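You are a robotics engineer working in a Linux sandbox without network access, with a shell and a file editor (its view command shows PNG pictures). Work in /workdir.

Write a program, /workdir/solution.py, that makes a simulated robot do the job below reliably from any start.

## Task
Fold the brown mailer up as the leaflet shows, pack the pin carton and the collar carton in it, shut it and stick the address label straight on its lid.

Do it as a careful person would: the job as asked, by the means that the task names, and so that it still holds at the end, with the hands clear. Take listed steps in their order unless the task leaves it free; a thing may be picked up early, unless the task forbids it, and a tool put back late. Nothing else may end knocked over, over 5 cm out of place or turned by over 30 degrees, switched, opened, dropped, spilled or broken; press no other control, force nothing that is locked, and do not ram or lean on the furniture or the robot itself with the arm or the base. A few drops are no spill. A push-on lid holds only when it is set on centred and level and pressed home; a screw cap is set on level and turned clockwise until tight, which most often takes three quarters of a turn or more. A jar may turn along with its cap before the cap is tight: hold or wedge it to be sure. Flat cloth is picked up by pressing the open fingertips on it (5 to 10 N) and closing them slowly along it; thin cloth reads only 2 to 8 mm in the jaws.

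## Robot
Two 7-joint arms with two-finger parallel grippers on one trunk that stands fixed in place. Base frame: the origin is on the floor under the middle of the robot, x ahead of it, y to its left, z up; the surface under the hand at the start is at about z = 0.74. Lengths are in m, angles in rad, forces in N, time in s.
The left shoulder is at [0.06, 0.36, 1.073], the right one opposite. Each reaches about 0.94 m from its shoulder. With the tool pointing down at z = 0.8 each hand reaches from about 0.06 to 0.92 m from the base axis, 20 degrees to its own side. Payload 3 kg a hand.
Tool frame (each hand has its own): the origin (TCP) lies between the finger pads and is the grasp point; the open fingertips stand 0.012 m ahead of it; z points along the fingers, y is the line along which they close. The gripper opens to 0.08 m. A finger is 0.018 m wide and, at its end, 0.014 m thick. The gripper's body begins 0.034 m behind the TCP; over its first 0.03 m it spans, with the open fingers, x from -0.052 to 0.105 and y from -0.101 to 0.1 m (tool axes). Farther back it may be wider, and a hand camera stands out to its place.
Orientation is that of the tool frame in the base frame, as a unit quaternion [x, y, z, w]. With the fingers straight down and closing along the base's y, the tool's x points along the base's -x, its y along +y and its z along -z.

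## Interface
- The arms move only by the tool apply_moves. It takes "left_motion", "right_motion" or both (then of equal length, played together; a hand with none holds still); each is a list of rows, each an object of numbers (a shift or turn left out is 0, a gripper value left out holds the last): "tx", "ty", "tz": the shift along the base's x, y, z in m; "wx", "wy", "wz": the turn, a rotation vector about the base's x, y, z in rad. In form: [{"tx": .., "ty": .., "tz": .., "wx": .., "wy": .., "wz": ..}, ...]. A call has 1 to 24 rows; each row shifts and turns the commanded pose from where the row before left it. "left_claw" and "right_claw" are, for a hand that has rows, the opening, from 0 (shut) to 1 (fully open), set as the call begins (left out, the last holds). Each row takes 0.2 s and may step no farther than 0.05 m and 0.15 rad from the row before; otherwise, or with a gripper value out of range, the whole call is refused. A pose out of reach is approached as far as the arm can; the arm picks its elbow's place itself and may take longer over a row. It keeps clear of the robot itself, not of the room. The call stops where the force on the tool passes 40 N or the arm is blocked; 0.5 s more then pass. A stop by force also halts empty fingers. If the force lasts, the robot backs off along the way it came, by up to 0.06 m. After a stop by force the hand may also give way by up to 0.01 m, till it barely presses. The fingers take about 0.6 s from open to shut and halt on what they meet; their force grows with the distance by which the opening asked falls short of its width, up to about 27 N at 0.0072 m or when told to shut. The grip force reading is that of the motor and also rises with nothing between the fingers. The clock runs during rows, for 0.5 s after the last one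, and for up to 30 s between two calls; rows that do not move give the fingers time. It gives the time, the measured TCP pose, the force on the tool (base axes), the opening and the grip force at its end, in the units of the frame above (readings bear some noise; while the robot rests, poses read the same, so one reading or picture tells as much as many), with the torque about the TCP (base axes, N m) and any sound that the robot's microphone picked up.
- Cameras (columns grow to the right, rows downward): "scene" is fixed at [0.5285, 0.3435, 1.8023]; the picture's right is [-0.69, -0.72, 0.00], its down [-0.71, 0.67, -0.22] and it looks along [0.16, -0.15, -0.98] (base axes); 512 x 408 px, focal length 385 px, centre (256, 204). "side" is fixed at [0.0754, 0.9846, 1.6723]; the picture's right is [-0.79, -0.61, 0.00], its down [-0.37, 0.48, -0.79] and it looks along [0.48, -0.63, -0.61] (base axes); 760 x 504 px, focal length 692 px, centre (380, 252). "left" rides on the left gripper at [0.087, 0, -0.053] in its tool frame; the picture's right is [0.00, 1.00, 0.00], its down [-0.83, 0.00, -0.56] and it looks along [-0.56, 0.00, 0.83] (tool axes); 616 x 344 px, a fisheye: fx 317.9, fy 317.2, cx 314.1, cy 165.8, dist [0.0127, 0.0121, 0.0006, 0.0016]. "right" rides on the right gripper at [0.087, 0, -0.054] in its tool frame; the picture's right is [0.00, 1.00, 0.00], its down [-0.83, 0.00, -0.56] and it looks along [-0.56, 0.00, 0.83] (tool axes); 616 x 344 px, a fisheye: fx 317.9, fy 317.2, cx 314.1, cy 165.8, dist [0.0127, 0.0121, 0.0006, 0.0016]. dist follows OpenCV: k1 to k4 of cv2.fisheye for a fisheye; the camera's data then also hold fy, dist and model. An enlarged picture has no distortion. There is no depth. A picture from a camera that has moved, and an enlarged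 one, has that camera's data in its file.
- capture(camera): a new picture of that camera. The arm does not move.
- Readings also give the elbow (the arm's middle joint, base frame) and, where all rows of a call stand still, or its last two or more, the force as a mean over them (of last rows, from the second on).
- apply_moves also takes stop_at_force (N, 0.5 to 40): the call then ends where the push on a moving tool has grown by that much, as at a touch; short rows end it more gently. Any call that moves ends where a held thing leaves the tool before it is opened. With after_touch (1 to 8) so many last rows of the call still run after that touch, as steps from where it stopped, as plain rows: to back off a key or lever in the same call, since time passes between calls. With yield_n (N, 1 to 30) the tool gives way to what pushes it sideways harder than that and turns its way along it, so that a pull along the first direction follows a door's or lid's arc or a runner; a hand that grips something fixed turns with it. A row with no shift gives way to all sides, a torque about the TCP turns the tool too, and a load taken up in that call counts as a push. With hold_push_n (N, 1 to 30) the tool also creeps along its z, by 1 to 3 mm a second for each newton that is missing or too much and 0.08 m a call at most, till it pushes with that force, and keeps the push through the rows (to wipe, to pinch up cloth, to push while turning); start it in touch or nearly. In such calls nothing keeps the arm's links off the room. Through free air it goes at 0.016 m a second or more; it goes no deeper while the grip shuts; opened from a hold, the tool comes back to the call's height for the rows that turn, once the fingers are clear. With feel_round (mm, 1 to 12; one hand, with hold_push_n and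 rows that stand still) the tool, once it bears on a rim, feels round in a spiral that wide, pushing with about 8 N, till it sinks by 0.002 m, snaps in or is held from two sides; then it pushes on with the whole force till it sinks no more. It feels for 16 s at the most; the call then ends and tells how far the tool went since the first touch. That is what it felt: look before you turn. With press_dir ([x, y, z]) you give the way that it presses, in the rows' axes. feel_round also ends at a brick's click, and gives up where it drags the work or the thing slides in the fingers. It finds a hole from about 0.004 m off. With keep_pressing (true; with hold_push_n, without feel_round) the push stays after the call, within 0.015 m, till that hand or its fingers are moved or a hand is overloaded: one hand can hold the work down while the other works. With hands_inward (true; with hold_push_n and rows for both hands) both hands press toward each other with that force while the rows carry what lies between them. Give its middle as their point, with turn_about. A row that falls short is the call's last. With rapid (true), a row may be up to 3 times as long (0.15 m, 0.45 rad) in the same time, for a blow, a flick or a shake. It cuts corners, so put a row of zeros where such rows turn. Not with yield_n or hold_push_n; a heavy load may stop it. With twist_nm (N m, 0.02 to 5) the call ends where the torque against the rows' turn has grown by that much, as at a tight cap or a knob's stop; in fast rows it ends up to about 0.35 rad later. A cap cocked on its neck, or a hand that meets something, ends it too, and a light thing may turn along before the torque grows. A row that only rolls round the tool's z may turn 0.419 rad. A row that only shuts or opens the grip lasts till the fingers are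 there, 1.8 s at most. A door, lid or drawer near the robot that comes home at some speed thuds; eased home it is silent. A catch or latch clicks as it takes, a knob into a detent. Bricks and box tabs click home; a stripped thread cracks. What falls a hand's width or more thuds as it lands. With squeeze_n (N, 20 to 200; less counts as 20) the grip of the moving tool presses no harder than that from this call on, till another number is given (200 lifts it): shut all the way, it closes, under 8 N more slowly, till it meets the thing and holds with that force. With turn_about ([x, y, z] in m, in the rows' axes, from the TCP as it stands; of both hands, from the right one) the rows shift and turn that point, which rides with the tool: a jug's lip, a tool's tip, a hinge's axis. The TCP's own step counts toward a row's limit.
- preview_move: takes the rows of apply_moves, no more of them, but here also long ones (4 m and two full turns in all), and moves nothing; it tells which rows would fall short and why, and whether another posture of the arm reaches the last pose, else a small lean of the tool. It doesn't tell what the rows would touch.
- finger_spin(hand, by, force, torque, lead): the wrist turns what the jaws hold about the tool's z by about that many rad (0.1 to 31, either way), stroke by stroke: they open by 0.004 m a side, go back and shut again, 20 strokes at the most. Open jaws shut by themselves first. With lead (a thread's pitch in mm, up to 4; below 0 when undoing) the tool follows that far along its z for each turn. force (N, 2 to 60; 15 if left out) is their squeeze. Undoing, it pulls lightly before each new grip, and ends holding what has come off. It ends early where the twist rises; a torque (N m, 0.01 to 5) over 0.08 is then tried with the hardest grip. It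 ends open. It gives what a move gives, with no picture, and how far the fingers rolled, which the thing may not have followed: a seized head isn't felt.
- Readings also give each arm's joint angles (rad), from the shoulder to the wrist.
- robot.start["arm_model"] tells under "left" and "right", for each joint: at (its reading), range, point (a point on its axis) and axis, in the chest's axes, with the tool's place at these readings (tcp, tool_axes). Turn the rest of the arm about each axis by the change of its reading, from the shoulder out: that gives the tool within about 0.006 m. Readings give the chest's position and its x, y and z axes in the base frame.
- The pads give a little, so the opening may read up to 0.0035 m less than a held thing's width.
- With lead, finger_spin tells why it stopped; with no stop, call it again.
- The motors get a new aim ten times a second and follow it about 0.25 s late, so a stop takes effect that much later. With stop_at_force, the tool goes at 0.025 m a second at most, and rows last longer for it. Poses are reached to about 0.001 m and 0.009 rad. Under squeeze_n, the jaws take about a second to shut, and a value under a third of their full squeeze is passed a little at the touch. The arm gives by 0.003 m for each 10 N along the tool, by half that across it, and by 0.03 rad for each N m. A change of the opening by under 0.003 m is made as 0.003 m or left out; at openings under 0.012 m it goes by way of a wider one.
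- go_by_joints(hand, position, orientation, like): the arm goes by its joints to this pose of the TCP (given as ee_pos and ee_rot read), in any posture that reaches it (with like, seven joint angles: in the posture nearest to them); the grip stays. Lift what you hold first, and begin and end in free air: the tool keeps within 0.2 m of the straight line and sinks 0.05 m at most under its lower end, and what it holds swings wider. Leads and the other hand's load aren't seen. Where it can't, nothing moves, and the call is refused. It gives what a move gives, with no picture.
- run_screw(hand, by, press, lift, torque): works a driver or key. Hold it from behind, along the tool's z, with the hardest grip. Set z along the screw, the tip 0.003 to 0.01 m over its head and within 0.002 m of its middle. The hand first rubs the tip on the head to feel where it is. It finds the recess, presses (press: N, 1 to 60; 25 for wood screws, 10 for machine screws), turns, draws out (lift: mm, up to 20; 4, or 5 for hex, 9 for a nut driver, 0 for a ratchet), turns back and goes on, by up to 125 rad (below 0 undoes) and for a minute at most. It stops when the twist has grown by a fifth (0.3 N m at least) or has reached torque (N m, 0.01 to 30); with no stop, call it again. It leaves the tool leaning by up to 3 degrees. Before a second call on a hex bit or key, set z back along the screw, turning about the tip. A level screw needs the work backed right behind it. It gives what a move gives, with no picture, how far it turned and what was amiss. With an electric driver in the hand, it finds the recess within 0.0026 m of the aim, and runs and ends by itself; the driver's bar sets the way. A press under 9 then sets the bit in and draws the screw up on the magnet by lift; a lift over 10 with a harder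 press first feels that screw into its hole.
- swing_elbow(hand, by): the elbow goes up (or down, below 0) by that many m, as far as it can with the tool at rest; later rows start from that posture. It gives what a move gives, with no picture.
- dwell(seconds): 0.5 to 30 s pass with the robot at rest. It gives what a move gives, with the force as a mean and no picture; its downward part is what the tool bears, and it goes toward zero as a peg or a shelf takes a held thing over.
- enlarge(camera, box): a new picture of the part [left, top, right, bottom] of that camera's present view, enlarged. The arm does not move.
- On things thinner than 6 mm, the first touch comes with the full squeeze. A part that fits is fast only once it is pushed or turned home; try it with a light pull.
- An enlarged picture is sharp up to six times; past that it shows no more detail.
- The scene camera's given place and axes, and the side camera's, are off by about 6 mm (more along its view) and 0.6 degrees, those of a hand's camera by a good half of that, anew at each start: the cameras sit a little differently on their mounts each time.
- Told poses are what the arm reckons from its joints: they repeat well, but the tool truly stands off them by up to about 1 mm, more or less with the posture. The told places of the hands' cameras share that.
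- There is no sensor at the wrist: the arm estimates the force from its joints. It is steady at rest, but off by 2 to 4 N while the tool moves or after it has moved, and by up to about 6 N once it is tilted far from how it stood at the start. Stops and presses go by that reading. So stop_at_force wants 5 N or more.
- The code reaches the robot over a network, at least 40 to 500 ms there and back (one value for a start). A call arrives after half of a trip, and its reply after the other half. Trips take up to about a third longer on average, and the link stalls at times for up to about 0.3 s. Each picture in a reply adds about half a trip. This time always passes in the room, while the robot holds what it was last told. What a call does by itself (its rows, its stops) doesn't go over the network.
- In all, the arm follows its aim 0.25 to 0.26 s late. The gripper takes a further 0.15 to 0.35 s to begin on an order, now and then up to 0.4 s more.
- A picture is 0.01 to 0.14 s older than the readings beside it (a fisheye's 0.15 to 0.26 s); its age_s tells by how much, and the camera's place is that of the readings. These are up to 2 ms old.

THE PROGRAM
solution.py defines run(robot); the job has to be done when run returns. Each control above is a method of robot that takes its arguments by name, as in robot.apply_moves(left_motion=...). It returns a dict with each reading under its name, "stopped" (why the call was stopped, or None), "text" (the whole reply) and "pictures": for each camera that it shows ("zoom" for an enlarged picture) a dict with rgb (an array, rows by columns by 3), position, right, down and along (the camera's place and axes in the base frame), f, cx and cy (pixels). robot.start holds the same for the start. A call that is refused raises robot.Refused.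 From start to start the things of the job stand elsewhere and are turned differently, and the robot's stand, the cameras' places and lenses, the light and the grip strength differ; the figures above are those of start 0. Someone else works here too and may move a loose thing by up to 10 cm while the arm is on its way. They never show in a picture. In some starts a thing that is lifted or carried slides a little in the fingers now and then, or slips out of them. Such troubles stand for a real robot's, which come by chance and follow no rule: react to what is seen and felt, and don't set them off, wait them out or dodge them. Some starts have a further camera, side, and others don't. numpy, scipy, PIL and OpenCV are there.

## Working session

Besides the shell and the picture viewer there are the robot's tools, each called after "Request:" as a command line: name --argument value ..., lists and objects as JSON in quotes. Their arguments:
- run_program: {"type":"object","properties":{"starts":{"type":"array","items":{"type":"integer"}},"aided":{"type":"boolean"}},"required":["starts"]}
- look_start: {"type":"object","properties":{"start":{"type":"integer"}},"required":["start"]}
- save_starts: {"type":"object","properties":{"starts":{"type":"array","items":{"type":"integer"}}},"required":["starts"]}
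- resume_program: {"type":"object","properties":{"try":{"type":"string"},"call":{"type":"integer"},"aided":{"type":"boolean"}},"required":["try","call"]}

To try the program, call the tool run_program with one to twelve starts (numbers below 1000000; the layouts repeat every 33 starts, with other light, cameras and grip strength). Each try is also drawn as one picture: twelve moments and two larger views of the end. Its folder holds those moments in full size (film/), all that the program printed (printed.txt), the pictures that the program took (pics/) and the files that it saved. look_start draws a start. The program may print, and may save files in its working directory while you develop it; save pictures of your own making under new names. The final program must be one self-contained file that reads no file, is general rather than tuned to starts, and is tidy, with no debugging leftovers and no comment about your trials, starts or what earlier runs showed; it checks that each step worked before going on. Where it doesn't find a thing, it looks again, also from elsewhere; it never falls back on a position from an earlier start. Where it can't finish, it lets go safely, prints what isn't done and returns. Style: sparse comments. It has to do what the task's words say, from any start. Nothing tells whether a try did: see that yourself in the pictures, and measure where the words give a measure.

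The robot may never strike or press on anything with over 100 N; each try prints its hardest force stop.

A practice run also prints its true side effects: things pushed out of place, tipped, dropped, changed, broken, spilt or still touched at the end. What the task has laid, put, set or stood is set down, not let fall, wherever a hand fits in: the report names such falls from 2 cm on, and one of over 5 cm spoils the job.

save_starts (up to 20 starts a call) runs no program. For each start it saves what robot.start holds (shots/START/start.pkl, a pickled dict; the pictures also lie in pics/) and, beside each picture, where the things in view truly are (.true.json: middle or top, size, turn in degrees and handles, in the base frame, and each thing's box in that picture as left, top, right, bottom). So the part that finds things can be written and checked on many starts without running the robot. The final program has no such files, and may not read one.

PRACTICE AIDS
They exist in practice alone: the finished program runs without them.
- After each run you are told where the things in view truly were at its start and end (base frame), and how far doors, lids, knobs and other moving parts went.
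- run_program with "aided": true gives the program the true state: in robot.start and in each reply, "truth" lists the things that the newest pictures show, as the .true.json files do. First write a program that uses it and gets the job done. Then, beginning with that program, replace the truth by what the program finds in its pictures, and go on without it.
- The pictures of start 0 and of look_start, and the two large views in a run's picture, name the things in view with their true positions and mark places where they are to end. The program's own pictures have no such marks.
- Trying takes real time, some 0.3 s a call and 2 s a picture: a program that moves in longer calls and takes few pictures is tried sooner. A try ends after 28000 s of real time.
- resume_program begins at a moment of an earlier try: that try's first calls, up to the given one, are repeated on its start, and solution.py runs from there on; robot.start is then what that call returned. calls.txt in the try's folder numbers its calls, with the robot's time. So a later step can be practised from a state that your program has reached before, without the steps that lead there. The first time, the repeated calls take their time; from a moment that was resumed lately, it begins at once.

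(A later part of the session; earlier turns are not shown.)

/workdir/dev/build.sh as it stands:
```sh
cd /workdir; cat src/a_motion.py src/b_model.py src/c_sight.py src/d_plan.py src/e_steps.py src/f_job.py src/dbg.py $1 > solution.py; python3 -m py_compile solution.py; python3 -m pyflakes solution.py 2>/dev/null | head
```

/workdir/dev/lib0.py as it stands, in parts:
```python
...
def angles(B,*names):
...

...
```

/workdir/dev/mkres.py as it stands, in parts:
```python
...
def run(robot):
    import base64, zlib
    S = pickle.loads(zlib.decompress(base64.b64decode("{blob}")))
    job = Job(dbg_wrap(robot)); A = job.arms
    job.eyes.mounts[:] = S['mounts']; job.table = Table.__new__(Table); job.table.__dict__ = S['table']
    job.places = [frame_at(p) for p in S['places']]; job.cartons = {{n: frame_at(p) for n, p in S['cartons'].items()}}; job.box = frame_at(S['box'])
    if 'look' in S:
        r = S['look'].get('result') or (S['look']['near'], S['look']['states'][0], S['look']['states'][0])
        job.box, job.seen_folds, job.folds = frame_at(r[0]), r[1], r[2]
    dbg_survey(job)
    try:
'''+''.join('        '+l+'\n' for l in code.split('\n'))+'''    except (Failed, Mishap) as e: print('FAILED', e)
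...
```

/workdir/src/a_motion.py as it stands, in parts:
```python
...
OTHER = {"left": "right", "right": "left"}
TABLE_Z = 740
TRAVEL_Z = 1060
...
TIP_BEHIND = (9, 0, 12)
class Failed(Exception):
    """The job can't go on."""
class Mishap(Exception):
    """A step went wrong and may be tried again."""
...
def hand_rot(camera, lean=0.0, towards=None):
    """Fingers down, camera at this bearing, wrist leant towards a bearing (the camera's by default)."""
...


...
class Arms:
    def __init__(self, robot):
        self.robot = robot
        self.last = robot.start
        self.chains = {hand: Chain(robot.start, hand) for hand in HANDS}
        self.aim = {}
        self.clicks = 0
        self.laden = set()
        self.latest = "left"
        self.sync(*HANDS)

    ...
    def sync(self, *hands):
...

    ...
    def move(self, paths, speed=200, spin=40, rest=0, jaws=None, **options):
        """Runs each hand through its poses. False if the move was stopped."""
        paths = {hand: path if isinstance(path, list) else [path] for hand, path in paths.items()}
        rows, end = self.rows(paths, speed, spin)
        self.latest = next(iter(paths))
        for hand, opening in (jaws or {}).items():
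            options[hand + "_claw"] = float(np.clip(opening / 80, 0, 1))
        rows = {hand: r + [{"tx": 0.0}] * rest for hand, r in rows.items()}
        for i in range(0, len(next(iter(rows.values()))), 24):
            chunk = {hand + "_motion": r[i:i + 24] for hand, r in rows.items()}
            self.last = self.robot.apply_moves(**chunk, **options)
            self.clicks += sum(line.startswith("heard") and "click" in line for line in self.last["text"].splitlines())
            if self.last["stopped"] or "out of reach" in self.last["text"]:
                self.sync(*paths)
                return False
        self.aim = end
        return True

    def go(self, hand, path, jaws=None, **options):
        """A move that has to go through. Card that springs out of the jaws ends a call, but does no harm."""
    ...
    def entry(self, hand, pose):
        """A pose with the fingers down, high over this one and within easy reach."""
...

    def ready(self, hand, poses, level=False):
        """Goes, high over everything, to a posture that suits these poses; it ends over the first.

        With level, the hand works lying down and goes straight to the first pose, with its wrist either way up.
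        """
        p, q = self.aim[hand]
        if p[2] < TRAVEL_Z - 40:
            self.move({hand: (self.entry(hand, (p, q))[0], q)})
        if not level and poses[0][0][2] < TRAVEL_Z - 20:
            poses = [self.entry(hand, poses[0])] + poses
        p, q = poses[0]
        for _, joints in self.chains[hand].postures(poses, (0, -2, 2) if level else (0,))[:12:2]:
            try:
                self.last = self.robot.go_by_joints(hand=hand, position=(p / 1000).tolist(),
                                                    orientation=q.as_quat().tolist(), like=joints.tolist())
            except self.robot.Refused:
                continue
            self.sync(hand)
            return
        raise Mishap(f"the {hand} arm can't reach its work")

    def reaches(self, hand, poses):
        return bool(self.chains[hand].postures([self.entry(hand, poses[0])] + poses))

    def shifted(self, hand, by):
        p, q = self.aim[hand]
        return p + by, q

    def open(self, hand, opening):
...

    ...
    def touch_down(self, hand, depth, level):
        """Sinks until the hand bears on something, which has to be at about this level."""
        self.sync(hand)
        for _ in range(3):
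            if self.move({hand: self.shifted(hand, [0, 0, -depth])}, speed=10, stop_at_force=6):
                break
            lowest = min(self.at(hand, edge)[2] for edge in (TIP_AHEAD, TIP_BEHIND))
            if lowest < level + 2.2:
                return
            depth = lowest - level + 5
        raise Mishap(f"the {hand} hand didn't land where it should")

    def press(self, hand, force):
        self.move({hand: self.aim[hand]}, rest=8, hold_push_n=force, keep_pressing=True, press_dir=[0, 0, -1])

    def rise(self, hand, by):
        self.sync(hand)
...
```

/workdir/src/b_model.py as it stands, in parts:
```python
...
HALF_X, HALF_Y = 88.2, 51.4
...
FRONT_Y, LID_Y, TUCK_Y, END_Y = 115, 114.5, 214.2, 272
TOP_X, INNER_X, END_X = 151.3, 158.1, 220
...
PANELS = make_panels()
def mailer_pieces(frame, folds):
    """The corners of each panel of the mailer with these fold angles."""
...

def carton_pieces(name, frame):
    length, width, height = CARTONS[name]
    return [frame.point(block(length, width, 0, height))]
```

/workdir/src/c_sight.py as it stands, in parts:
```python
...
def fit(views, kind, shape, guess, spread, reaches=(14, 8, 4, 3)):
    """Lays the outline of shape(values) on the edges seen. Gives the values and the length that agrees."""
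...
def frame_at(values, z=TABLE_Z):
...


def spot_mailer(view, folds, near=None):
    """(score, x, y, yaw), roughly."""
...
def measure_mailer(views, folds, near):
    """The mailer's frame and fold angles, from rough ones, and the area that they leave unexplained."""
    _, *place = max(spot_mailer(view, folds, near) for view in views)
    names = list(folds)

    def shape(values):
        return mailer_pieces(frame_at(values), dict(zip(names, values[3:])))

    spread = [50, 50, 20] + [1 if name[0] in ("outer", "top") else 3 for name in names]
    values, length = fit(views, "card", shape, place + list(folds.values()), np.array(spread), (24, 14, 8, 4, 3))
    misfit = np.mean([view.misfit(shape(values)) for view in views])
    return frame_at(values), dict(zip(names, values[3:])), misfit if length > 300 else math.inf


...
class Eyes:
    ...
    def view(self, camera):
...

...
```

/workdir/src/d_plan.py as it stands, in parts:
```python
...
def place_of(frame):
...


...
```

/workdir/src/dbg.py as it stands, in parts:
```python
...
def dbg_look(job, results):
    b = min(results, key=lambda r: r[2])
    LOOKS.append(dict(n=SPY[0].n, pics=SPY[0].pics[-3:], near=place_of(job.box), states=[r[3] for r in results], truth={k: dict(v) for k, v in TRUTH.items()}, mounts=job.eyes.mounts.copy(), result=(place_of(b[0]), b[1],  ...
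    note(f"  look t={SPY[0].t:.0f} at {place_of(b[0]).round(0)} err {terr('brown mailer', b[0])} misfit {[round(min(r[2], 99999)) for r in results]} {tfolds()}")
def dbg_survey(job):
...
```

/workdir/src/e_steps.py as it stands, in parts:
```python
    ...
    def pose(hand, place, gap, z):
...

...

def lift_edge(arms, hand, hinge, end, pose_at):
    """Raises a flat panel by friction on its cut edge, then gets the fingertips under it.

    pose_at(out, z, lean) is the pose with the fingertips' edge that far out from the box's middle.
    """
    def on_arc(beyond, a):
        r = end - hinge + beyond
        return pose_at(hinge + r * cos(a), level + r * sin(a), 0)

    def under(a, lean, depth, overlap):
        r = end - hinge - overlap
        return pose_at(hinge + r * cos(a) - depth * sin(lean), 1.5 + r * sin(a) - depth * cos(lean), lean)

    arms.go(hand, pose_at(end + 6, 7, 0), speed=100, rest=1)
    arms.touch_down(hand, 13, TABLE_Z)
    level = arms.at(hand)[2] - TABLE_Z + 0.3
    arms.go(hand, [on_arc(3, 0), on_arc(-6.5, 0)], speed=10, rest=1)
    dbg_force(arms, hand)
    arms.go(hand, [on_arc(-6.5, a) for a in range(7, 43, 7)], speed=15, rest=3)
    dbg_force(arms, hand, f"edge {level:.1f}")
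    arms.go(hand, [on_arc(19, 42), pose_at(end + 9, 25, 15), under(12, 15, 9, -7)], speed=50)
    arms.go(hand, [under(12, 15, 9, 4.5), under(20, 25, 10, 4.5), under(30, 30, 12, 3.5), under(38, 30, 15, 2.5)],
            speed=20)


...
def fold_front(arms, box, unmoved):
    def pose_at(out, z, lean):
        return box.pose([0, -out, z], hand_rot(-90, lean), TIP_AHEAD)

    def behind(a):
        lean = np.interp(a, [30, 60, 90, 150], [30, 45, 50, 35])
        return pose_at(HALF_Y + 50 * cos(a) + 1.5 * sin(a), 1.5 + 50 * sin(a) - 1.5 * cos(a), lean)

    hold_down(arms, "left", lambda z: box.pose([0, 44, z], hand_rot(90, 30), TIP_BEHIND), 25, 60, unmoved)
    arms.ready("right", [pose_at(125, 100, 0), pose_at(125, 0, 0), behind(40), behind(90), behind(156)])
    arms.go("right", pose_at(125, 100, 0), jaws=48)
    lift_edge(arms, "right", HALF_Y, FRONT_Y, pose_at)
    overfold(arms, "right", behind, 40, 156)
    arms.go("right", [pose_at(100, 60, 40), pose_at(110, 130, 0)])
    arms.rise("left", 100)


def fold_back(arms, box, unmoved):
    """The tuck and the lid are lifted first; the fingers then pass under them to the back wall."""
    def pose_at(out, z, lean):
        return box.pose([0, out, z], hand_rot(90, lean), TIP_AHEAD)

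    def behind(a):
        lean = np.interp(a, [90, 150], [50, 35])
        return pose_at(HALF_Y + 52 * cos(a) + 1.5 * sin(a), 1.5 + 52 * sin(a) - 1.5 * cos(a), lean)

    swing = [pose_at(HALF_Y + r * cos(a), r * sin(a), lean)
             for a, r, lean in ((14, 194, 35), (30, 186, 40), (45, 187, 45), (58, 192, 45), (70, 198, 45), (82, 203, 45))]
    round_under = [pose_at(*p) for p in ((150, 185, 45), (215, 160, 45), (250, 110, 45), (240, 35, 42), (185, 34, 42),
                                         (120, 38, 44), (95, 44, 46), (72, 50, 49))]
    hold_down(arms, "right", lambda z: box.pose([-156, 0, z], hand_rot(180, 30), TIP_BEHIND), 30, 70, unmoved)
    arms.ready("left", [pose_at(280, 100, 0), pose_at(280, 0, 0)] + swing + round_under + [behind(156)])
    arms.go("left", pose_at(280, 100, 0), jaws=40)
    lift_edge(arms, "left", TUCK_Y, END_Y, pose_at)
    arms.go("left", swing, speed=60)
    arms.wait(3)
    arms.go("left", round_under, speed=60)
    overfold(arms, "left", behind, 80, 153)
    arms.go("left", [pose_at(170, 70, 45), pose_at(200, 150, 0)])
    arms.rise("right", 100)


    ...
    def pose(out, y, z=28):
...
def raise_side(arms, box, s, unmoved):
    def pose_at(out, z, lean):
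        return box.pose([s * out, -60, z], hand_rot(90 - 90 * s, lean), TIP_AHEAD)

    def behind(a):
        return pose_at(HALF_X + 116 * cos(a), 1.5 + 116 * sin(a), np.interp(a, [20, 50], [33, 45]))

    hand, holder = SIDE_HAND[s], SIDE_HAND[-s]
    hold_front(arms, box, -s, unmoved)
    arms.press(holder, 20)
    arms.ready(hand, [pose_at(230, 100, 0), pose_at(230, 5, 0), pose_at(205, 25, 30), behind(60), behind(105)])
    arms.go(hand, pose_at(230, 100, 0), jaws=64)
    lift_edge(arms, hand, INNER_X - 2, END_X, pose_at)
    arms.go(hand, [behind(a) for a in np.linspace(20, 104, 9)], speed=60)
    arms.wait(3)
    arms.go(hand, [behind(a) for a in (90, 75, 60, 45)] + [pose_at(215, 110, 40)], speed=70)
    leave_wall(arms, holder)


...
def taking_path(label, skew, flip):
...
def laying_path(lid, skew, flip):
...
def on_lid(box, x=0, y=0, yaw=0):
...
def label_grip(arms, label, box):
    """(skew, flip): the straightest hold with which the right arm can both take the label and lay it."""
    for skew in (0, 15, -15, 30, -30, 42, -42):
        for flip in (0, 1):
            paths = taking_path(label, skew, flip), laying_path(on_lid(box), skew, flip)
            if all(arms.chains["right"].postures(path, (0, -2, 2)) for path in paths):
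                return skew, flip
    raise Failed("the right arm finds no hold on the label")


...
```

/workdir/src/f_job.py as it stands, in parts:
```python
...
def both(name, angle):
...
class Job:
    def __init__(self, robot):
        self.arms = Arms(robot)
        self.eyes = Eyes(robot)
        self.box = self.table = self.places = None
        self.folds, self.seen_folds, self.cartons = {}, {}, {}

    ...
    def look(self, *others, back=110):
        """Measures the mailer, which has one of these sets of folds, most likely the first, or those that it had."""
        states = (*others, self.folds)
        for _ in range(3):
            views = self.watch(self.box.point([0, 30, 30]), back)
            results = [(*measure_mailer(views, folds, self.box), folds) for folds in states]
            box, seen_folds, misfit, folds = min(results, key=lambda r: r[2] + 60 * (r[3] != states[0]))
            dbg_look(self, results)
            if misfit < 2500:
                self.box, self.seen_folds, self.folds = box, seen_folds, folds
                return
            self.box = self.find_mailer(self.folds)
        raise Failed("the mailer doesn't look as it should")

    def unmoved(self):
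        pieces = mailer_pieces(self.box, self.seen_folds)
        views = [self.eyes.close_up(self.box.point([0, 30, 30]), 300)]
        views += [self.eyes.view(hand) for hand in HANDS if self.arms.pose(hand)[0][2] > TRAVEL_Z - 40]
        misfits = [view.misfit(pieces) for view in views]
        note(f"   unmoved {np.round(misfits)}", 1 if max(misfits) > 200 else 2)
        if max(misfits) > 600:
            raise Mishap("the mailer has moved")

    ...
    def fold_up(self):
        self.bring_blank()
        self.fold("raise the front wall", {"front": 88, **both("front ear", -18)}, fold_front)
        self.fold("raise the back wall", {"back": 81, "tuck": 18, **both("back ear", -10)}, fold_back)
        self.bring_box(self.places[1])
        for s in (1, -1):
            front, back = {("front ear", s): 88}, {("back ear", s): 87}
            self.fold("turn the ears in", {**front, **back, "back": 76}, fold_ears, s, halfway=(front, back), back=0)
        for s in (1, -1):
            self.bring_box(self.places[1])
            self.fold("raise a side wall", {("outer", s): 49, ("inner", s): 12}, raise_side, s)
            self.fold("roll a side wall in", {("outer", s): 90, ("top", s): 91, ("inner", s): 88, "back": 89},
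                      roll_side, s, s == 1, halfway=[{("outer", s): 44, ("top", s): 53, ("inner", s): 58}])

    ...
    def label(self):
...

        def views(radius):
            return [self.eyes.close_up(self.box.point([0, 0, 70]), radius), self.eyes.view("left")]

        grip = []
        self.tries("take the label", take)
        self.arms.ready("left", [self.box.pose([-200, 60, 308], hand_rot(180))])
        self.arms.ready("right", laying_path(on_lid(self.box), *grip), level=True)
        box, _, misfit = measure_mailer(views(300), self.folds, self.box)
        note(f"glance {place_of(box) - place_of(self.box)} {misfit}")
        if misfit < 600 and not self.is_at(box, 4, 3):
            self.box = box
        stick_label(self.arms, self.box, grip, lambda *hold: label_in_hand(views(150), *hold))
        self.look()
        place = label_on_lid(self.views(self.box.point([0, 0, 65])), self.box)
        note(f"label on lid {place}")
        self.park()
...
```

```bash
cd /workdir; python3 - <<'EOF'
def sub(p, pairs):
    s=open(p).read()
    for a,b in pairs:
        assert s.count(a)==1,(p,a,s.count(a))
        s=s.replace(a,b)
    open(p,'w').write(s)
sub('src/a_motion.py',[
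('''        self.laden = set()
''','''        self.laden = set()
        self.pushes = {}
'''),
('''        self.latest = next(iter(paths))
''','''        self.latest = next(iter(paths))
        self.pushes = {hand: force for hand, force in self.pushes.items() if hand not in paths}
'''),
('''        if not level and poses[0][0][2] < TRAVEL_Z - 20:
            poses = [self.entry(hand, poses[0])] + poses
        p, q = poses[0]
        for _, joints in self.chains[hand].postures(poses, (0, -2, 2) if level else (0,))[:12:2]:
            try:
                self.last = self.robot.go_by_joints(hand=hand, position=(p / 1000).tolist(),
                                                    orientation=q.as_quat().tolist(), like=joints.tolist())
            except self.robot.Refused:
                continue
            self.sync(hand)
            return
        raise Mishap(f"the {hand} arm can't reach its work")
''','''        if not level and poses[0][0][2] < TRAVEL_Z - 20:
            poses = [self.entry(hand, poses[0])] + poses
        postures = [joints for _, joints in self.chains[hand].postures(poses, (0, -2, 2) if level else (0,))]
        if level and postures:
            if self.by_joints(hand, poses[0], postures[0]):
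                return
            self.ready(hand, [self.entry(hand, poses[0])])
        if not any(self.by_joints(hand, poses[0], joints) for joints in postures[:12:2]):
            raise Mishap(f"the {hand} arm can't reach its work")

    def by_joints(self, hand, pose, joints):
        try:
            self.last = self.robot.go_by_joints(hand=hand, position=(pose[0] / 1000).tolist(),
                                                orientation=pose[1].as_quat().tolist(), like=joints.tolist())
        except self.robot.Refused:
            return False
        self.sync(hand)
        return True
'''),
('''            if self.move({hand: self.shifted(hand, [0, 0, -depth])}, speed=10, stop_at_force=6):
                break
''','''            if self.move({hand: self.shifted(hand, [0, 0, -depth])}, speed=6, stop_at_force=6):
                break
            if "limit" in (self.last["stopped"] or "") and OTHER[hand] in self.pushes:  # a jolt ends the other's push
                self.press(OTHER[hand], self.pushes[OTHER[hand]])
'''),
('''keep_pressing=True, press_dir=[0, 0, -1])
''','''keep_pressing=True, press_dir=[0, 0, -1])
        self.pushes[hand] = force
'''),
])
sub('src/b_model.py',[
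('''def carton_pieces(name, frame):''','''class Mailer(Frame):
    """The mailer's frame with its fold angles."""

    def __init__(self, x, y, yaw, folds):
        super().__init__(x, y, TABLE_Z, yaw)
        self.pieces = mailer_pieces(self, folds)

    def height(self, panel):
        return self.pieces[list(PANELS).index(panel)][:, 2].max() - TABLE_Z


def carton_pieces(name, frame):'''),
])
sub('src/c_sight.py',[
('''    """The mailer's frame and fold angles, from rough ones, and the area that they leave unexplained."""
    _, *place = max(spot_mailer(view, folds, near) for view in views)
    names = list(folds)

    def shape(values):
        return mailer_pieces(frame_at(values), dict(zip(names, values[3:])))

    spread = [50, 50, 20] + [1 if name[0] in ("outer", "top") else 3 for name in names]
    values, length = fit(views, "card", shape, place + list(folds.values()), np.array(spread), (24, 14, 8, 4, 3))
    misfit = np.mean([view.misfit(shape(values)) for view in views])
    return frame_at(values), dict(zip(names, values[3:])), misfit if length > 300 else math.inf
''','''    """The mailer as it is seen, with about these folds, and the area that it leaves unexplained."""
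    def mailer(values):
        return Mailer(*values[:3], dict(zip(folds, values[3:])))

    _, *place = max(spot_mailer(view, folds, near) for view in views)
    spread = np.array([50, 50, 20] + [1 if name[0] in ("outer", "top") else 3 for name in folds])
    values, length = fit(views, "card", lambda v: mailer(v).pieces, place + list(folds.values()), spread,
                         (24, 14, 8, 4, 3))
    box = mailer(values)
    return box, np.mean([view.misfit(box.pieces) for view in views]) if length > 300 else math.inf
'''),
])
sub('src/e_steps.py',[
('''def lift_edge(arms, hand, hinge, end, pose_at):
    """Raises a flat panel by friction on its cut edge, then gets the fingertips under it.

    pose_at(out, z, lean) is the pose with the fingertips' edge that far out from the box's middle.
    """''','''def lift_edge(arms, hand, hinge, end, height, pose_at):
    """Raises a flat panel by friction on its cut edge, which lies at this height, then gets the fingertips under it.

    pose_at(out, z, lean) is the pose with the fingertips' edge that far out from the box's middle.
    """'''),
('''    arms.go(hand, pose_at(end + 6, 7, 0), speed=100, rest=1)
    arms.touch_down(hand, 13, TABLE_Z)
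''','''    if height > 37:
        arms.go(hand, [pose_at(end + 45, 100, 30), pose_at(end + 30, 28, 30)], speed=100)
        return
    arms.go(hand, pose_at(end + 6, 7, 0), speed=100, rest=1)
    arms.touch_down(hand, 13, TABLE_Z)
'''),
('''pose_at(end + 9, 25, 15), under(12, 15, 9, -7)], speed=50)
    arms.go(hand, [under(12, 15, 9, 4.5), under(20, 25, 10, 4.5),''','''pose_at(end + 9, 25, 15), under(12, 12, 7, -7)], speed=50)
    arms.go(hand, [under(12, 12, 7, 4.5), under(20, 25, 9, 4.5),'''),
('''        lean = np.interp(a, [30, 60, 90, 150], [30, 45, 50, 35])''','''        lean = np.interp(a, [30, 60, 90, 150], [30, 45, 50, 37])'''),
('''box.pose([0, 44, z], hand_rot(90, 30), TIP_BEHIND), 25, 60''','''box.pose([0, 32, z], hand_rot(90, 33), TIP_BEHIND), 24, 60'''),
('''lift_edge(arms, "right", HALF_Y, FRONT_Y, pose_at)''','''lift_edge(arms, "right", HALF_Y, FRONT_Y, box.height("front"), pose_at)'''),
('''    arms.go("left", pose_at(280, 100, 0), jaws=40)
    lift_edge(arms, "left", TUCK_Y, END_Y, pose_at)''','''    arms.go("left", pose_at(280, 100, 0) if box.height("tuck") < 37 else pose_at(340, 130, 0), jaws=40)
    lift_edge(arms, "left", TUCK_Y, END_Y, box.height("tuck"), pose_at)'''),
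('''    arms.go(hand, pose_at(230, 100, 0), jaws=64)
    lift_edge(arms, hand, INNER_X - 2, END_X, pose_at)''','''    arms.go(hand, pose_at(230, 100, 0), jaws=64)
    lift_edge(arms, hand, INNER_X - 2, END_X, box.height(("inner", s)), pose_at)'''),
('''    """(skew, flip): the straightest hold with which the right arm can both take the label and lay it."""
    for skew in (0, 15, -15, 30, -30, 42, -42):
        for flip in (0, 1):
            paths = taking_path(label, skew, flip), laying_path(on_lid(box), skew, flip)
            if all(arms.chains["right"].postures(path, (0, -2, 2)) for path in paths):
                return skew, flip
    raise Failed("the right arm finds no hold on the label")
''','''    """(skew, flip): a hold, as straight as may be, with which the right arm can both take the label and lay it."""
    def merit(path):
        return max((found[0] for found in arms.chains["right"].postures(path, (0, -2, 2))), default=-1)

    best = (-1, None)
    for skew in (0, 15, -15, 30, -30, 42, -42):
        for flip in (0, 1):
            if best[0] < 0.3 - abs(skew) / 200:
                room = min(merit(taking_path(label, skew, flip)), merit(laying_path(on_lid(box), skew, flip)), 0.3)
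                best = max(best, (room - abs(skew) / 200, (skew, flip)), key=lambda option: option[0])
    if best[1] is None:
        raise Failed("the right arm finds no hold on the label")
    return best[1]
'''),
])
sub('src/f_job.py',[
('self.folds, self.seen_folds, self.cartons = {}, {}, {}','self.folds, self.cartons = {}, {}'),
('''            box, seen_folds, misfit, folds = min(results, key=lambda r: r[2] + 60 * (r[3] != states[0]))''','''            box, misfit, folds = min(results, key=lambda result: result[1] + 60 * (result[2] != states[0]))'''),
('self.box, self.seen_folds, self.folds = box, seen_folds, folds','self.box, self.folds = box, folds'),
('''        pieces = mailer_pieces(self.box, self.seen_folds)
''',''),
('view.misfit(pieces) for view in views]','view.misfit(self.box.pieces) for view in views]'),
('''**both("front ear", -18)}, fold_front)''','''**both("front ear", -18)}, fold_front,
                  halfway=[{"front": a} for a in (18, 38, 58, 72)])'''),
('''**both("back ear", -10)}, fold_back)''','''**both("back ear", -10)}, fold_back,
                  halfway=[{"back": a, "tuck": 18} for a in (0, 20, 40, 60)])'''),
('''("inner", s): 12}, raise_side, s)''','''("inner", s): 12}, raise_side, s,
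                      halfway=[{("outer", s): a, ("inner", s): 12} for a in (0, 15, 30)])'''),
('box, _, misfit = measure_mailer','box, misfit = measure_mailer'),
])
sub('src/dbg.py',[
('''    b = min(results, key=lambda r: r[2])''','''    b = min(results, key=lambda r: r[1] + 60 * (r is not results[0]))'''),
('states=[r[3] for r in results]','states=[r[2] for r in results]'),
('result=(place_of(b[0]), b[1], b[3])','result=(place_of(b[0]), b[0].pieces, b[2])'),
('round(min(r[2], 99999))','round(min(r[1], 99999))'),
])
sub('dev/mkres.py',[("job.box, job.seen_folds, job.folds = frame_at(r[0]), r[1], r[2]","job.box, job.folds = Mailer(*r[0], r[1] if isinstance(r[1], dict) else {{}}), r[2]\n        if not isinstance(r[1], dict): job.box.pieces = r[1]")])
EOF
grep -n "pose_at(230, 100, 0)\|pose_at(125, 100" src/e_steps.py; bash dev/build.sh
```

```text
118:    arms.ready("right", [pose_at(125, 100, 0), pose_at(125, 0, 0), behind(40), behind(90), behind(156)])
119:    arms.go("right", pose_at(125, 100, 0), jaws=48)
238:    arms.ready(hand, [pose_at(230, 100, 0), pose_at(230, 5, 0), pose_at(205, 25, 30), behind(60), behind(105)])
239:    arms.go(hand, pose_at(230, 100, 0), jaws=64)
```

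```bash
cd /workdir; python3 - <<'EOF'
def sub(p, pairs):
    s=open(p).read()
    for a,b in pairs:
        assert s.count(a)==1,(p,a,s.count(a))
        s=s.replace(a,b)
    open(p,'w').write(s)
sub('src/f_job.py',[
('self.box, self.folds = box, folds','self.box, self.misfit, self.folds = box, misfit, folds'),
('self.box = self.table = self.places = None','self.box = self.misfit = self.table = self.places = None'),
('if max(misfits) > 600:','if max(misfits) > 600 + 3 * self.misfit:'),
])
sub('dev/mkres.py',[("    dbg_survey(job)\n","    job.misfit = 0; dbg_survey(job)\n")])
EOF
bash dev/build.sh
```

```text
(no output)
```

Request:
run_program --starts '[8,1,13,22,17,20]' --aided true

```text
start 8: the program ran to its end; ended at 1381 s after 576 calls; force stops 0; side effects: pk label is still touched; picture: runs/054_start8/film.png
truly, at the start (base frame, m): brown mailer middle [0.588, 0.051, 0.741], turned -1.0 degrees; pin carton middle [0.532, 0.484, 0.75], turned -138.0 degrees; brown mailer inside top [0.588, 0.055, 0.743], turned -1.0 degrees; collar carton middle [0.434, 0.456, 0.749], turned 104.0 degrees; address label middle [0.576, -0.245, 0.815], turned -90.0 degrees; brown mailer left front ear middle [0.479, -0.029, 0.741], turned to -0.0 degrees (shut 90.0, open 0.0); brown mailer tuck flap middle [0.592, 0.293, 0.741], turned to -0.0 degrees (shut 90.0, open 0.0); brown mailer front wall middle [0.587, -0.031, 0.741], turned to 0.0 degrees (shut 90.0, open 0.0); brown mailer left outer wall middle [0.468, 0.053, 0.741], turned to -0.0 degrees (shut 90.0, open 0.0); brown mailer left wall top middle [0.433, 0.054, 0.741], turned to -0.0 degrees (shut 90.0, open 0.0); brown mailer left lid wing middle [0.49, 0.217, 0.741], turned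 to 0.0 degrees (shut 90.0, open 0.0); brown mailer lid middle [0.59, 0.216, 0.741], turned to -0.0 degrees (shut 90.0, open 0.0); brown mailer left inner wall middle [0.399, 0.054, 0.741], turned to -0.0 degrees (shut 90.0, open 0.0); brown mailer right front ear middle [0.694, -0.032, 0.741], turned to -0.0 degrees (shut 90.0, open 0.0); brown mailer left back ear middle [0.482, 0.134, 0.741], turned to 0.0 degrees (shut 90.0, open 0.0); label feeder middle [0.621, -0.245, 0.777], turned -90.0 degrees
truly, at the end (base frame, m): brown mailer middle [0.552, 0.14, 0.741], turned -88.0 degrees; pin carton middle [0.549, 0.166, 0.753], turned 2.0 degrees; brown mailer inside top [0.556, 0.14, 0.743], turned -88.0 degrees; collar carton middle [0.553, 0.111, 0.752], turned -178.0 degrees; address label middle [0.543, -0.245, 1.036], turned -90.0 degrees; brown mailer left wall top middle [0.548, 0.225, 0.804], turned to 91.8 degrees (shut 90.0, open 0.0); label feeder middle [0.621, -0.245, 0.777], turned -90.0 degrees; brown mailer left lid wing middle [0.55, 0.216, 0.779], turned to 92.9 degrees (shut 90.0, open 0.0); brown mailer left back ear middle [0.577, 0.226, 0.771], turned to 89.5 degrees (shut 90.0, open 0.0); brown mailer left outer wall middle [0.548, 0.228, 0.773], turned to 89.6 degrees (shut 90.0, open 0.0); brown mailer left inner wall middle [0.549, 0.221, 0.774], turned to 87.5 degrees (shut 90.0, open 0.0); brown mailer left front ear middle [0.519, 0.224, 0.772], turned to 89.4 degrees (shut 90.0, open 0.0); brown mailer lid middle [0.552, 0.14, 0.802], turned to 91.5 degrees (shut 90.0, open 0.0); brown mailer back wall middle [0.603, 0.142, 0.773], turned to 91.2 degrees (shut 90.0, open 0.0); brown mailer tuck flap middle [0.503, 0.138, 0.772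], turned to 88.1 degrees (shut 90.0, open 0.0); brown mailer front wall middle [0.5, 0.138, 0.773], turned to 89.2 degrees (shut 90.0, open 0.0)
truly, parts that move: brown mailer left front ear turns from 90 (shut) to 0 (open) degrees: -0 at the start, -43.5 to 149.3 on the way, 89.4 at the end; brown mailer tuck flap turns from 90 (shut) to 0 (open) degrees: -0 at the start, -0 to 114.3 on the way, 88.1 at the end; brown mailer front wall turns from 90 (shut) to 0 (open) degrees: 0 at the start, 0 to 151 on the way, 89.2 at the end; brown mailer left outer wall turns from 90 (shut) to 0 (open) degrees: -0 at the start, -2.6 to 90.4 on the way, 89.6 at the end; brown mailer left wall top turns from 90 (shut) to 0 (open) degrees: -0 at the start, -0.8 to 98.1 on the way, 91.8 at the end; brown mailer left lid wing turns from 90 (shut) to 0 (open) degrees: 0 at the start, 0 to 159.6 on the way, 92.9 at the end; brown mailer lid turns from 90 (shut) to 0 (open) degrees: -0 at the start, -3.5 to 91.5 on the way, 91.5 at the end; brown mailer left inner wall turns from 90 (shut) to 0 (open) degrees: -0 at the start, -0 to 110 on the way, 87.5 at the end

start 1: the program ran to its end; ended at 1389 s after 662 calls; force stops 0; side effects: none; picture: runs/054_start1/film.png
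truly, at the start (base frame, m): brown mailer middle [0.5, -0.035, 0.741], turned 119.0 degrees; pin carton middle [0.412, 0.279, 0.75], turned -164.0 degrees; brown mailer inside top [0.497, -0.037, 0.743], turned 119.0 degrees; collar carton middle [0.696, 0.303, 0.749], turned -18.0 degrees; address label middle [0.436, -0.372, 0.815], turned -86.0 degrees; brown mailer left wall top middle [0.575, -0.171, 0.741], turned to -0.0 degrees (shut 90.0, open 0.0); brown mailer left inner wall middle [0.592, -0.2, 0.741], turned to -0.0 degrees (shut 90.0, open 0.0); brown mailer left outer wall middle [0.558, -0.14, 0.741], turned to -0.0 degrees (shut 90.0, open 0.0); brown mailer left back ear middle [0.481, -0.169, 0.741], turned to 0.0 degrees (shut 90.0, open 0.0); brown mailer left front ear middle [0.624, -0.09, 0.741], turned to -0.0 degrees (shut 90.0, open 0.0); label feeder middle [0.481, -0.369, 0.777], turned -86.0 degrees; brown mailer left lid wing middle [0.405, -0.202, 0.741], turned to 0.0 degrees (shut 90.0, open 0.0); brown mailer back wall middle [0.428, -0.075, 0.741], turned to -0.0 degrees (shut 90.0, open 0.0); brown mailer front wall middle [0.573, 0.005, 0.741], turned to 0.0 degrees (shut 90.0, open 0.0); brown mailer right front ear middle [0.52, 0.099, 0.741], turned to -0.0 degrees (shut 90.0, open 0.0); brown mailer lid middle [0.356, -0.115, 0.741], turned to -0.0 degrees (shut 90.0, open 0.0)
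truly, at the end (base frame, m): brown mailer middle [0.543, 0.059, 0.741], turned -87.0 degrees; pin carton middle [0.542, 0.086, 0.753], turned -177.0 degrees; brown mailer inside top [0.547, 0.059, 0.743], turned -87.0 degrees; collar carton middle [0.546, 0.031, 0.752], turned 3.0 degrees; address label middle [0.436, -0.373, 0.815], turned -86.0 degrees; brown mailer right wall top middle [0.548, -0.026, 0.805], turned to 90.2 degrees (shut 90.0, open 0.0); label feeder middle [0.481, -0.369, 0.777], turned -86.0 degrees; brown mailer right front ear middle [0.518, -0.028, 0.772], turned to 89.4 degrees (shut 90.0, open 0.0); brown mailer lid middle [0.543, 0.059, 0.802], turned to 91.5 degrees (shut 90.0, open 0.0); brown mailer front wall middle [0.491, 0.056, 0.773], turned to 89.2 degrees (shut 90.0, open 0.0); brown mailer tuck flap middle [0.494, 0.056, 0.772], turned to 88.1 degrees (shut 90.0, open 0.0); brown mailer right lid wing middle [0.549, -0.018, 0.779], turned to 90.9 degrees (shut 90.0, open 0.0); brown mailer right inner wall middle [0.547, -0.023, 0.774], turned to 89.2 degrees (shut 90.0, open 0.0); brown mailer right outer wall middle [0.548, -0.03, 0.773], turned to 89.6 degrees (shut 90.0, open 0.0); brown mailer right back ear middle [0.576, -0.025, 0.771], turned to 89.5 degrees (shut 90.0, open 0.0); brown mailer left wall top middle [0.538, 0.144, 0.804], turned to 91.9 degrees (shut 90.0, open 0.0)
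truly, parts that move: brown mailer left wall top turns from 90 (shut) to 0 (open) degrees: -0 at the start, -0.2 to 98 on the way, 91.9 at the end; brown mailer left inner wall turns from 90 (shut) to 0 (open) degrees: -0 at the start, -0 to 109 on the way, 87.4 at the end; brown mailer left outer wall turns from 90 (shut) to 0 (open) degrees: -0 at the start, -2 to 90.4 on the way, 89.6 at the end; brown mailer left back ear turns from 90 (shut) to 0 (open) degrees: 0 at the start, -26.6 to 150.2 on the way, 89.4 at the end; brown mailer left front ear turns from 90 (shut) to 0 (open) degrees: -0 at the start, -41 to 150.6 on the way, 89.4 at the end; brown mailer left lid wing turns from 90 (shut) to 0 (open) degrees: 0 at the start, 0 to 159.7 on the way, 93.2 at the end; brown mailer back wall turns from 90 (shut) to 0 (open) degrees: -0 at the start, -0 to 147.6 on the way, 91.2 at the end; brown mailer front wall turns from 90 (shut) to 0 (open) degrees: 0 at the start, 0 to 150.3 on the way, 89.2 at the end

start 13: the program ran to its end; ended at 1194 s after 572 calls; force stops 0; side effects: pk label is still touched; picture: runs/054_start13/film.png
truly, at the start (base frame, m): brown mailer middle [0.531, -0.104, 0.741], turned -22.0 degrees; pin carton middle [0.482, 0.311, 0.75], turned -90.0 degrees; brown mailer inside top [0.532, -0.1, 0.743], turned -22.0 degrees; collar carton middle [0.575, 0.305, 0.749], turned 40.0 degrees; address label middle [0.481, -0.363, 0.815], turned -50.0 degrees; label feeder middle [0.515, -0.334, 0.777], turned -50.0 degrees; brown mailer right front ear middle [0.601, -0.22, 0.741], turned to -0.0 degrees (shut 90.0, open 0.0); brown mailer front wall middle [0.5, -0.181, 0.741], turned to 0.0 degrees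 (shut 90.0, open 0.0); brown mailer right outer wall middle [0.643, -0.149, 0.741], turned to -0.0 degrees (shut 90.0, open 0.0); brown mailer right wall top middle [0.675, -0.161, 0.741], turned to -0.0 degrees (shut 90.0, open 0.0); brown mailer right inner wall middle [0.706, -0.174, 0.741], turned to -0.0 degrees (shut 90.0, open 0.0); brown mailer left front ear middle [0.401, -0.14, 0.741], turned to -0.0 degrees (shut 90.0, open 0.0); brown mailer tuck flap middle [0.621, 0.121, 0.741], turned to -0.0 degrees (shut 90.0, open 0.0); brown mailer right back ear middle [0.661, -0.068, 0.741], turned to 0.0 degrees (shut 90.0, open 0.0); brown mailer back wall middle [0.562, -0.027, 0.741], turned to -0.0 degrees (shut 90.0, open 0.0); brown mailer left outer wall middle [0.42, -0.06, 0.741], turned to -0.0 degrees (shut 90.0, open 0.0)
truly, at the end (base frame, m): brown mailer middle [0.525, 0.093, 0.741], turned -86.0 degrees; pin carton middle [0.524, 0.118, 0.753], turned 3.0 degrees; brown mailer inside top [0.529, 0.093, 0.743], turned -86.0 degrees; collar carton middle [0.529, 0.064, 0.752], turned -176.0 degrees; address label middle [0.476, 0.062, 1.023], turned -77.0 degrees; brown mailer lid middle [0.526, 0.093, 0.802], turned to 91.5 degrees (shut 90.0, open 0.0); brown mailer right wall top middle [0.531, 0.008, 0.804], turned to 91.1 degrees (shut 90.0, open 0.0); brown mailer left wall top middle [0.52, 0.178, 0.804], turned to 90.4 degrees (shut 90.0, open 0.0); brown mailer front wall middle [0.474, 0.09, 0.773], turned to 89.2 degrees (shut 90.0, open 0.0); brown mailer tuck flap middle [0.477, 0.09, 0.772], turned to 88.1 degrees (shut 90.0, open 0.0); brown mailer right lid wing middle [0.532, 0.017, 0.779], turned to 90.2 degrees (shut 90.0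, open 0.0); brown mailer right front ear middle [0.502, 0.006, 0.772], turned to 89.4 degrees (shut 90.0, open 0.0); brown mailer right inner wall middle [0.531, 0.012, 0.774], turned to 88.3 degrees (shut 90.0, open 0.0); brown mailer right outer wall middle [0.531, 0.005, 0.773], turned to 89.6 degrees (shut 90.0, open 0.0); brown mailer left lid wing middle [0.522, 0.169, 0.779], turned to 93.6 degrees (shut 90.0, open 0.0); brown mailer back wall middle [0.576, 0.097, 0.773], turned to 91.2 degrees (shut 90.0, open 0.0)
truly, parts that move: brown mailer right front ear turns from 90 (shut) to 0 (open) degrees: -0 at the start, -48.9 to 151.9 on the way, 89.4 at the end; brown mailer front wall turns from 90 (shut) to 0 (open) degrees: 0 at the start, 0 to 152.5 on the way, 89.2 at the end; brown mailer right outer wall turns from 90 (shut) to 0 (open) degrees: -0 at the start, -0.1 to 90.4 on the way, 89.6 at the end; brown mailer right wall top turns from 90 (shut) to 0 (open) degrees: -0 at the start, -0.2 to 93.6 on the way, 91.1 at the end; brown mailer right inner wall turns from 90 (shut) to 0 (open) degrees: -0 at the start, -0 to 109.3 on the way, 88.3 at the end; brown mailer left front ear turns from 90 (shut) to 0 (open) degrees: -0 at the start, -48.9 to 151.5 on the way, 89.4 at the end; brown mailer tuck flap turns from 90 (shut) to 0 (open) degrees: -0 at the start, -0 to 117.4 on the way, 88.1 at the end; brown mailer right back ear turns from 90 (shut) to 0 (open) degrees: 0 at the start, -24.1 to 147.7 on the way, 89.5 at the end

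start 22: the program ran to its end; ended at 1480 s after 659 calls; force stops 2, the hardest at 40 N; side effects: none; picture: runs/054_start22/film.png
truly, at the start (base frame, m): brown mailer middle [0.638, 0.187, 0.741], turned -35.0 degrees; pin carton middle [0.531, 0.405, 0.75], turned -151.0 degrees; brown mailer inside top [0.64, 0.19, 0.743], turned -35.0 degrees; collar carton middle [0.796, 0.471, 0.749], turned -180.0 degrees; address label middle [0.608, -0.156, 0.815], turned -75.0 degrees; brown mailer left inner wall middle [0.484, 0.296, 0.741], turned to -0.0 degrees (shut 90.0, open 0.0); brown mailer left wall top middle [0.512, 0.276, 0.741], turned to -0.0 degrees (shut 90.0, open 0.0); brown mailer left back ear middle [0.597, 0.315, 0.741], turned to 0.0 degrees (shut 90.0, open 0.0); brown mailer left outer wall middle [0.54, 0.256, 0.741], turned to -0.0 degrees (shut 90.0, open 0.0); brown mailer left lid wing middle [0.651, 0.379, 0.741], turned to 0.0 degrees (shut 90.0, open 0.0); brown mailer left front ear middle [0.503, 0.182, 0.741], turned to -0.0 degrees (shut 90.0, open 0.0); brown mailer back wall middle [0.686, 0.255, 0.741], turned to -0.0 degrees (shut 90.0, open 0.0); brown mailer lid middle [0.733, 0.321, 0.741], turned to -0.0 degrees (shut 90.0, open 0.0); brown mailer tuck flap middle [0.778, 0.384, 0.741], turned to -0.0 degrees (shut 90.0, open 0.0); brown mailer front wall middle [0.59, 0.119, 0.741], turned to 0.0 degrees (shut 90.0, open 0.0); label feeder middle [0.652, -0.144, 0.777], turned -75.0 degrees
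truly, at the end (base frame, m): brown mailer middle [0.524, 0.212, 0.741], turned -87.0 degrees; pin carton middle [0.521, 0.24, 0.753], turned -179.0 degrees; brown mailer inside top [0.528, 0.212, 0.743], turned -87.0 degrees; collar carton middle [0.525, 0.184, 0.752], turned -178.0 degrees; address label middle [0.526, 0.196, 0.804], turned -88.0 degrees; brown mailer lid middle [0.524, 0.212, 0.803], turned to 91.4 degrees (shut 90.0, open 0.0); brown mailer right wall top middle [0.527, 0.127, 0.804], turned to 91.3 degrees (shut 90.0, open 0.0); brown mailer back wall middle [0.575, 0.214, 0.773], turned to 90.7 degrees (shut 90.0, open 0.0); brown mailer right lid wing middle [0.529, 0.137, 0.78], turned to 94.0 degrees (shut 90.0, open 0.0); brown mailer right inner wall middle [0.527, 0.131, 0.774], turned to 88.0 degrees (shut 90.0, open 0.0); brown mailer right back ear middle [0.556, 0.128, 0.771], turned to 89.5 degrees (shut 90.0, open 0.0); brown mailer left wall top middle [0.52, 0.297, 0.804], turned to 90.6 degrees (shut 90.0, open 0.0); brown mailer right outer wall middle [0.528, 0.124, 0.773], turned to 89.6 degrees (shut 90.0, open 0.0); brown mailer tuck flap middle [0.475, 0.21, 0.773], turned to 88.1 degrees (shut 90.0, open 0.0); brown mailer front wall middle [0.472, 0.21, 0.773], turned to 89.4 degrees (shut 90.0, open 0.0); brown mailer left lid wing middle [0.522, 0.288, 0.78], turned to 92.4 degrees (shut 90.0, open 0.0)
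truly, parts that move: brown mailer left inner wall turns from 90 (shut) to 0 (open) degrees: -0 at the start, -0 to 110.9 on the way, 88.7 at the end; brown mailer left wall top turns from 90 (shut) to 0 (open) degrees: -0 at the start, -0.7 to 98.2 on the way, 90.6 at the end; brown mailer left back ear turns from 90 (shut) to 0 (open) degrees: 0 at the start, -26.2 to 149.7 on the way, 89.5 at the end; brown mailer left outer wall turns from 90 (shut) to 0 (open) degrees: -0 at the start, -1.8 to 90.4 on the way, 89.6 at the end; brown mailer left lid wing turns from 90 (shut) to 0 (open) degrees: 0 at the start, 0 to 158.5 on the way, 92.4 at the end; brown mailer left front ear turns from 90 (shut) to 0 (open) degrees: -0 at the start, -28 to 152.1 on the way, 89.4 at the end; brown mailer back wall turns from 90 (shut) to 0 (open) degrees: -0 at the start, -0 to 147.5 on the way, 90.7 at the end; brown mailer lid turns from 90 (shut) to 0 (open) degrees: -0 at the start, -3.8 to 91.5 on the way, 91.4 at the end

start 17: the program ran to its end; ended at 1270 s after 586 calls; force stops 1, the hardest at 40 N; side effects: none; picture: runs/054_start17/film.png
truly, at the start (base frame, m): brown mailer middle [0.762, 0.017, 0.741], turned 79.0 degrees; pin carton middle [0.678, 0.36, 0.75], turned 104.0 degrees; brown mailer inside top [0.758, 0.017, 0.743], turned 79.0 degrees; collar carton middle [0.625, 0.223, 0.749], turned 50.0 degrees; address label middle [0.761, -0.335, 0.815], turned -83.0 degrees; brown mailer left inner wall middle [0.726, -0.169, 0.741], turned to -0.0 degrees (shut 90.0, open 0.0); brown mailer left wall top middle [0.732, -0.135, 0.741], turned to -0.0 degrees (shut 90.0, open 0.0); brown mailer left back ear middle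 [0.661, -0.073, 0.741], turned to 0.0 degrees (shut 90.0, open 0.0); brown mailer left outer wall middle [0.739, -0.101, 0.741], turned to -0.0 degrees (shut 90.0, open 0.0); brown mailer left lid wing middle [0.581, -0.05, 0.741], turned to 0.0 degrees (shut 90.0, open 0.0); label feeder middle [0.806, -0.329, 0.777], turned -83.0 degrees; brown mailer right lid wing middle [0.619, 0.146, 0.741], turned to 0.0 degrees (shut 90.0, open 0.0); brown mailer left front ear middle [0.821, -0.104, 0.741], turned to -0.0 degrees (shut 90.0, open 0.0); brown mailer right back ear middle [0.702, 0.138, 0.741], turned to 0.0 degrees (shut 90.0, open 0.0); brown mailer back wall middle [0.68, 0.033, 0.741], turned to -0.0 degrees (shut 90.0, open 0.0); brown mailer lid middle [0.6, 0.048, 0.741], turned to -0.0 degrees (shut 90.0, open 0.0)
truly, at the end (base frame, m): brown mailer middle [0.587, 0.004, 0.741], turned -87.0 degrees; pin carton middle [0.588, 0.032, 0.753], turned -178.0 degrees; brown mailer inside top [0.591, 0.005, 0.743], turned -87.0 degrees; collar carton middle [0.594, -0.022, 0.752], turned -177.0 degrees; address label middle [0.588, -0.012, 0.804], turned -87.0 degrees; brown mailer lid middle [0.588, 0.004, 0.802], turned to 91.5 degrees (shut 90.0, open 0.0); brown mailer right wall top middle [0.591, -0.081, 0.805], turned to 90.2 degrees (shut 90.0, open 0.0); brown mailer back wall middle [0.638, 0.007, 0.773], turned to 91.0 degrees (shut 90.0, open 0.0); brown mailer right lid wing middle [0.592, -0.072, 0.779], turned to 90.4 degrees (shut 90.0, open 0.0); brown mailer left wall top middle [0.583, 0.09, 0.805], turned to 90.1 degrees (shut 90.0, open 0.0); brown mailer right inner wall middle [0.591, -0.077, 0.774], turned to 89.1 degrees (shut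 90.0, open 0.0); brown mailer right back ear middle [0.62, -0.079, 0.771], turned to 89.5 degrees (shut 90.0, open 0.0); brown mailer right outer wall middle [0.591, -0.084, 0.773], turned to 89.6 degrees (shut 90.0, open 0.0); brown mailer tuck flap middle [0.538, 0.002, 0.772], turned to 88.1 degrees (shut 90.0, open 0.0); brown mailer front wall middle [0.535, 0.002, 0.773], turned to 89.3 degrees (shut 90.0, open 0.0); brown mailer left lid wing middle [0.585, 0.08, 0.779], turned to 92.5 degrees (shut 90.0, open 0.0)
truly, parts that move: brown mailer left inner wall turns from 90 (shut) to 0 (open) degrees: -0 at the start, -0 to 107.4 on the way, 89.2 at the end; brown mailer left wall top turns from 90 (shut) to 0 (open) degrees: -0 at the start, -0.3 to 98.1 on the way, 90.1 at the end; brown mailer left back ear turns from 90 (shut) to 0 (open) degrees: 0 at the start, -23.7 to 149.3 on the way, 89.5 at the end; brown mailer left outer wall turns from 90 (shut) to 0 (open) degrees: -0 at the start, -1.7 to 90.4 on the way, 89.6 at the end; brown mailer left lid wing turns from 90 (shut) to 0 (open) degrees: 0 at the start, -0.1 to 158.6 on the way, 92.5 at the end; brown mailer right lid wing turns from 90 (shut) to 0 (open) degrees: 0 at the start, 0 to 159.6 on the way, 90.4 at the end; brown mailer left front ear turns from 90 (shut) to 0 (open) degrees: -0 at the start, -28 to 148.1 on the way, 89.4 at the end; brown mailer right back ear turns from 90 (shut) to 0 (open) degrees: 0 at the start, -23.7 to 149.8 on the way, 89.5 at the end

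start 20: the program ran to its end; ended at 1369 s after 639 calls; force stops 0; side effects: pk label is still touched; picture: runs/054_start20/film.png
truly, at the start (base frame, m): brown mailer middle [0.579, 0.04, 0.741], turned -162.0 degrees; pin carton middle [0.508, 0.348, 0.75], turned -19.0 degrees; brown mailer inside top [0.581, 0.036, 0.743], turned -162.0 degrees; collar carton middle [0.666, 0.304, 0.749], turned 103.0 degrees; address label middle [0.598, -0.353, 0.815], turned -55.0 degrees; brown mailer right lid wing middle [0.536, -0.148, 0.741], turned to 0.0 degrees (shut 90.0, open 0.0); brown mailer right back ear middle [0.503, -0.071, 0.741], turned to 0.0 degrees (shut 90.0, open 0.0); brown mailer lid middle [0.631, -0.116, 0.741], turned to -0.0 degrees (shut 90.0, open 0.0); brown mailer back wall middle [0.605, -0.039, 0.741], turned to -0.0 degrees (shut 90.0, open 0.0); brown mailer tuck flap middle [0.655, -0.19, 0.741], turned to -0.0 degrees (shut 90.0, open 0.0); brown mailer right outer wall middle [0.465, 0.002, 0.741], turned to -0.0 degrees (shut 90.0, open 0.0); brown mailer right wall top middle [0.432, -0.009, 0.741], turned to -0.0 degrees (shut 90.0, open 0.0); brown mailer right inner wall middle [0.4, -0.019, 0.741], turned to -0.0 degrees (shut 90.0, open 0.0); label feeder middle [0.634, -0.327, 0.777], turned -55.0 degrees; brown mailer left lid wing middle [0.726, -0.085, 0.741], turned to 0.0 degrees (shut 90.0, open 0.0); brown mailer front wall middle [0.553, 0.118, 0.741], turned to 0.0 degrees (shut 90.0, open 0.0)
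truly, at the end (base frame, m): brown mailer middle [0.529, 0.045, 0.741], turned -86.0 degrees; pin carton middle [0.527, 0.072, 0.753], turned 4.0 degrees; brown mailer inside top [0.533, 0.045, 0.743], turned -86.0 degrees; collar carton middle [0.533, 0.017, 0.752], turned -175.0 degrees; address label middle [0.479, 0.023, 1.023], turned -85.0 degrees; brown mailer lid middle [0.529, 0.045, 0.802], turned to 91.5 degrees (shut 90.0, open 0.0); brown mailer right wall top middle [0.535, -0.04, 0.804], turned to 92.5 degrees (shut 90.0, open 0.0); brown mailer left wall top middle [0.522, 0.13, 0.804], turned to 91.2 degrees (shut 90.0, open 0.0); brown mailer front wall middle [0.477, 0.041, 0.773], turned to 89.2 degrees (shut 90.0, open 0.0); brown mailer tuck flap middle [0.48, 0.041, 0.772], turned to 88.1 degrees (shut 90.0, open 0.0); brown mailer right lid wing middle [0.536, -0.032, 0.779], turned to 90.3 degrees (shut 90.0, open 0.0); brown mailer right front ear middle [0.506, -0.042, 0.772], turned to 89.4 degrees (shut 90.0, open 0.0); brown mailer right inner wall middle [0.535, -0.036, 0.774], turned to 86.8 degrees (shut 90.0, open 0.0); brown mailer right outer wall middle [0.535, -0.043, 0.773], turned to 89.6 degrees (shut 90.0, open 0.0); brown mailer left lid wing middle [0.524, 0.12, 0.779], turned to 93.1 degrees (shut 90.0, open 0.0); brown mailer back wall middle [0.579, 0.049, 0.773], turned to 91.2 degrees (shut 90.0, open 0.0)
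truly, parts that move: brown mailer right lid wing turns from 90 (shut) to 0 (open) degrees: 0 at the start, 0 to 158.3 on the way, 90.3 at the end; brown mailer right back ear turns from 90 (shut) to 0 (open) degrees: 0 at the start, -24.5 to 149.6 on the way, 89.5 at the end; brown mailer lid turns from 90 (shut) to 0 (open) degrees: -0 at the start, -4.4 to 91.5 on the way, 91.5 at the end; brown mailer back wall turns from 90 (shut) to 0 (open) degrees: -0 at the start, -0 to 146.9 on the way, 91.2 at the end; brown mailer tuck flap turns from 90 (shut) to 0 (open) degrees: -0 at the start, -0 to 124.2 on the way, 88.1 at the end; brown mailer right outer wall turns from 90 (shut) to 0 (open) degrees: -0 at the start, -0.1 to 90.4 on the way, 89.6 at the end; brown mailer right wall top turns from 90 (shut) to 0 (open) degrees: -0 at the start, -0.4 to 96.2 on the way, 92.5 at the end; brown mailer right inner wall turns from 90 (shut) to 0 (open) degrees: -0 at the start, -0 to 109.3 on the way, 86.8 at the end
```

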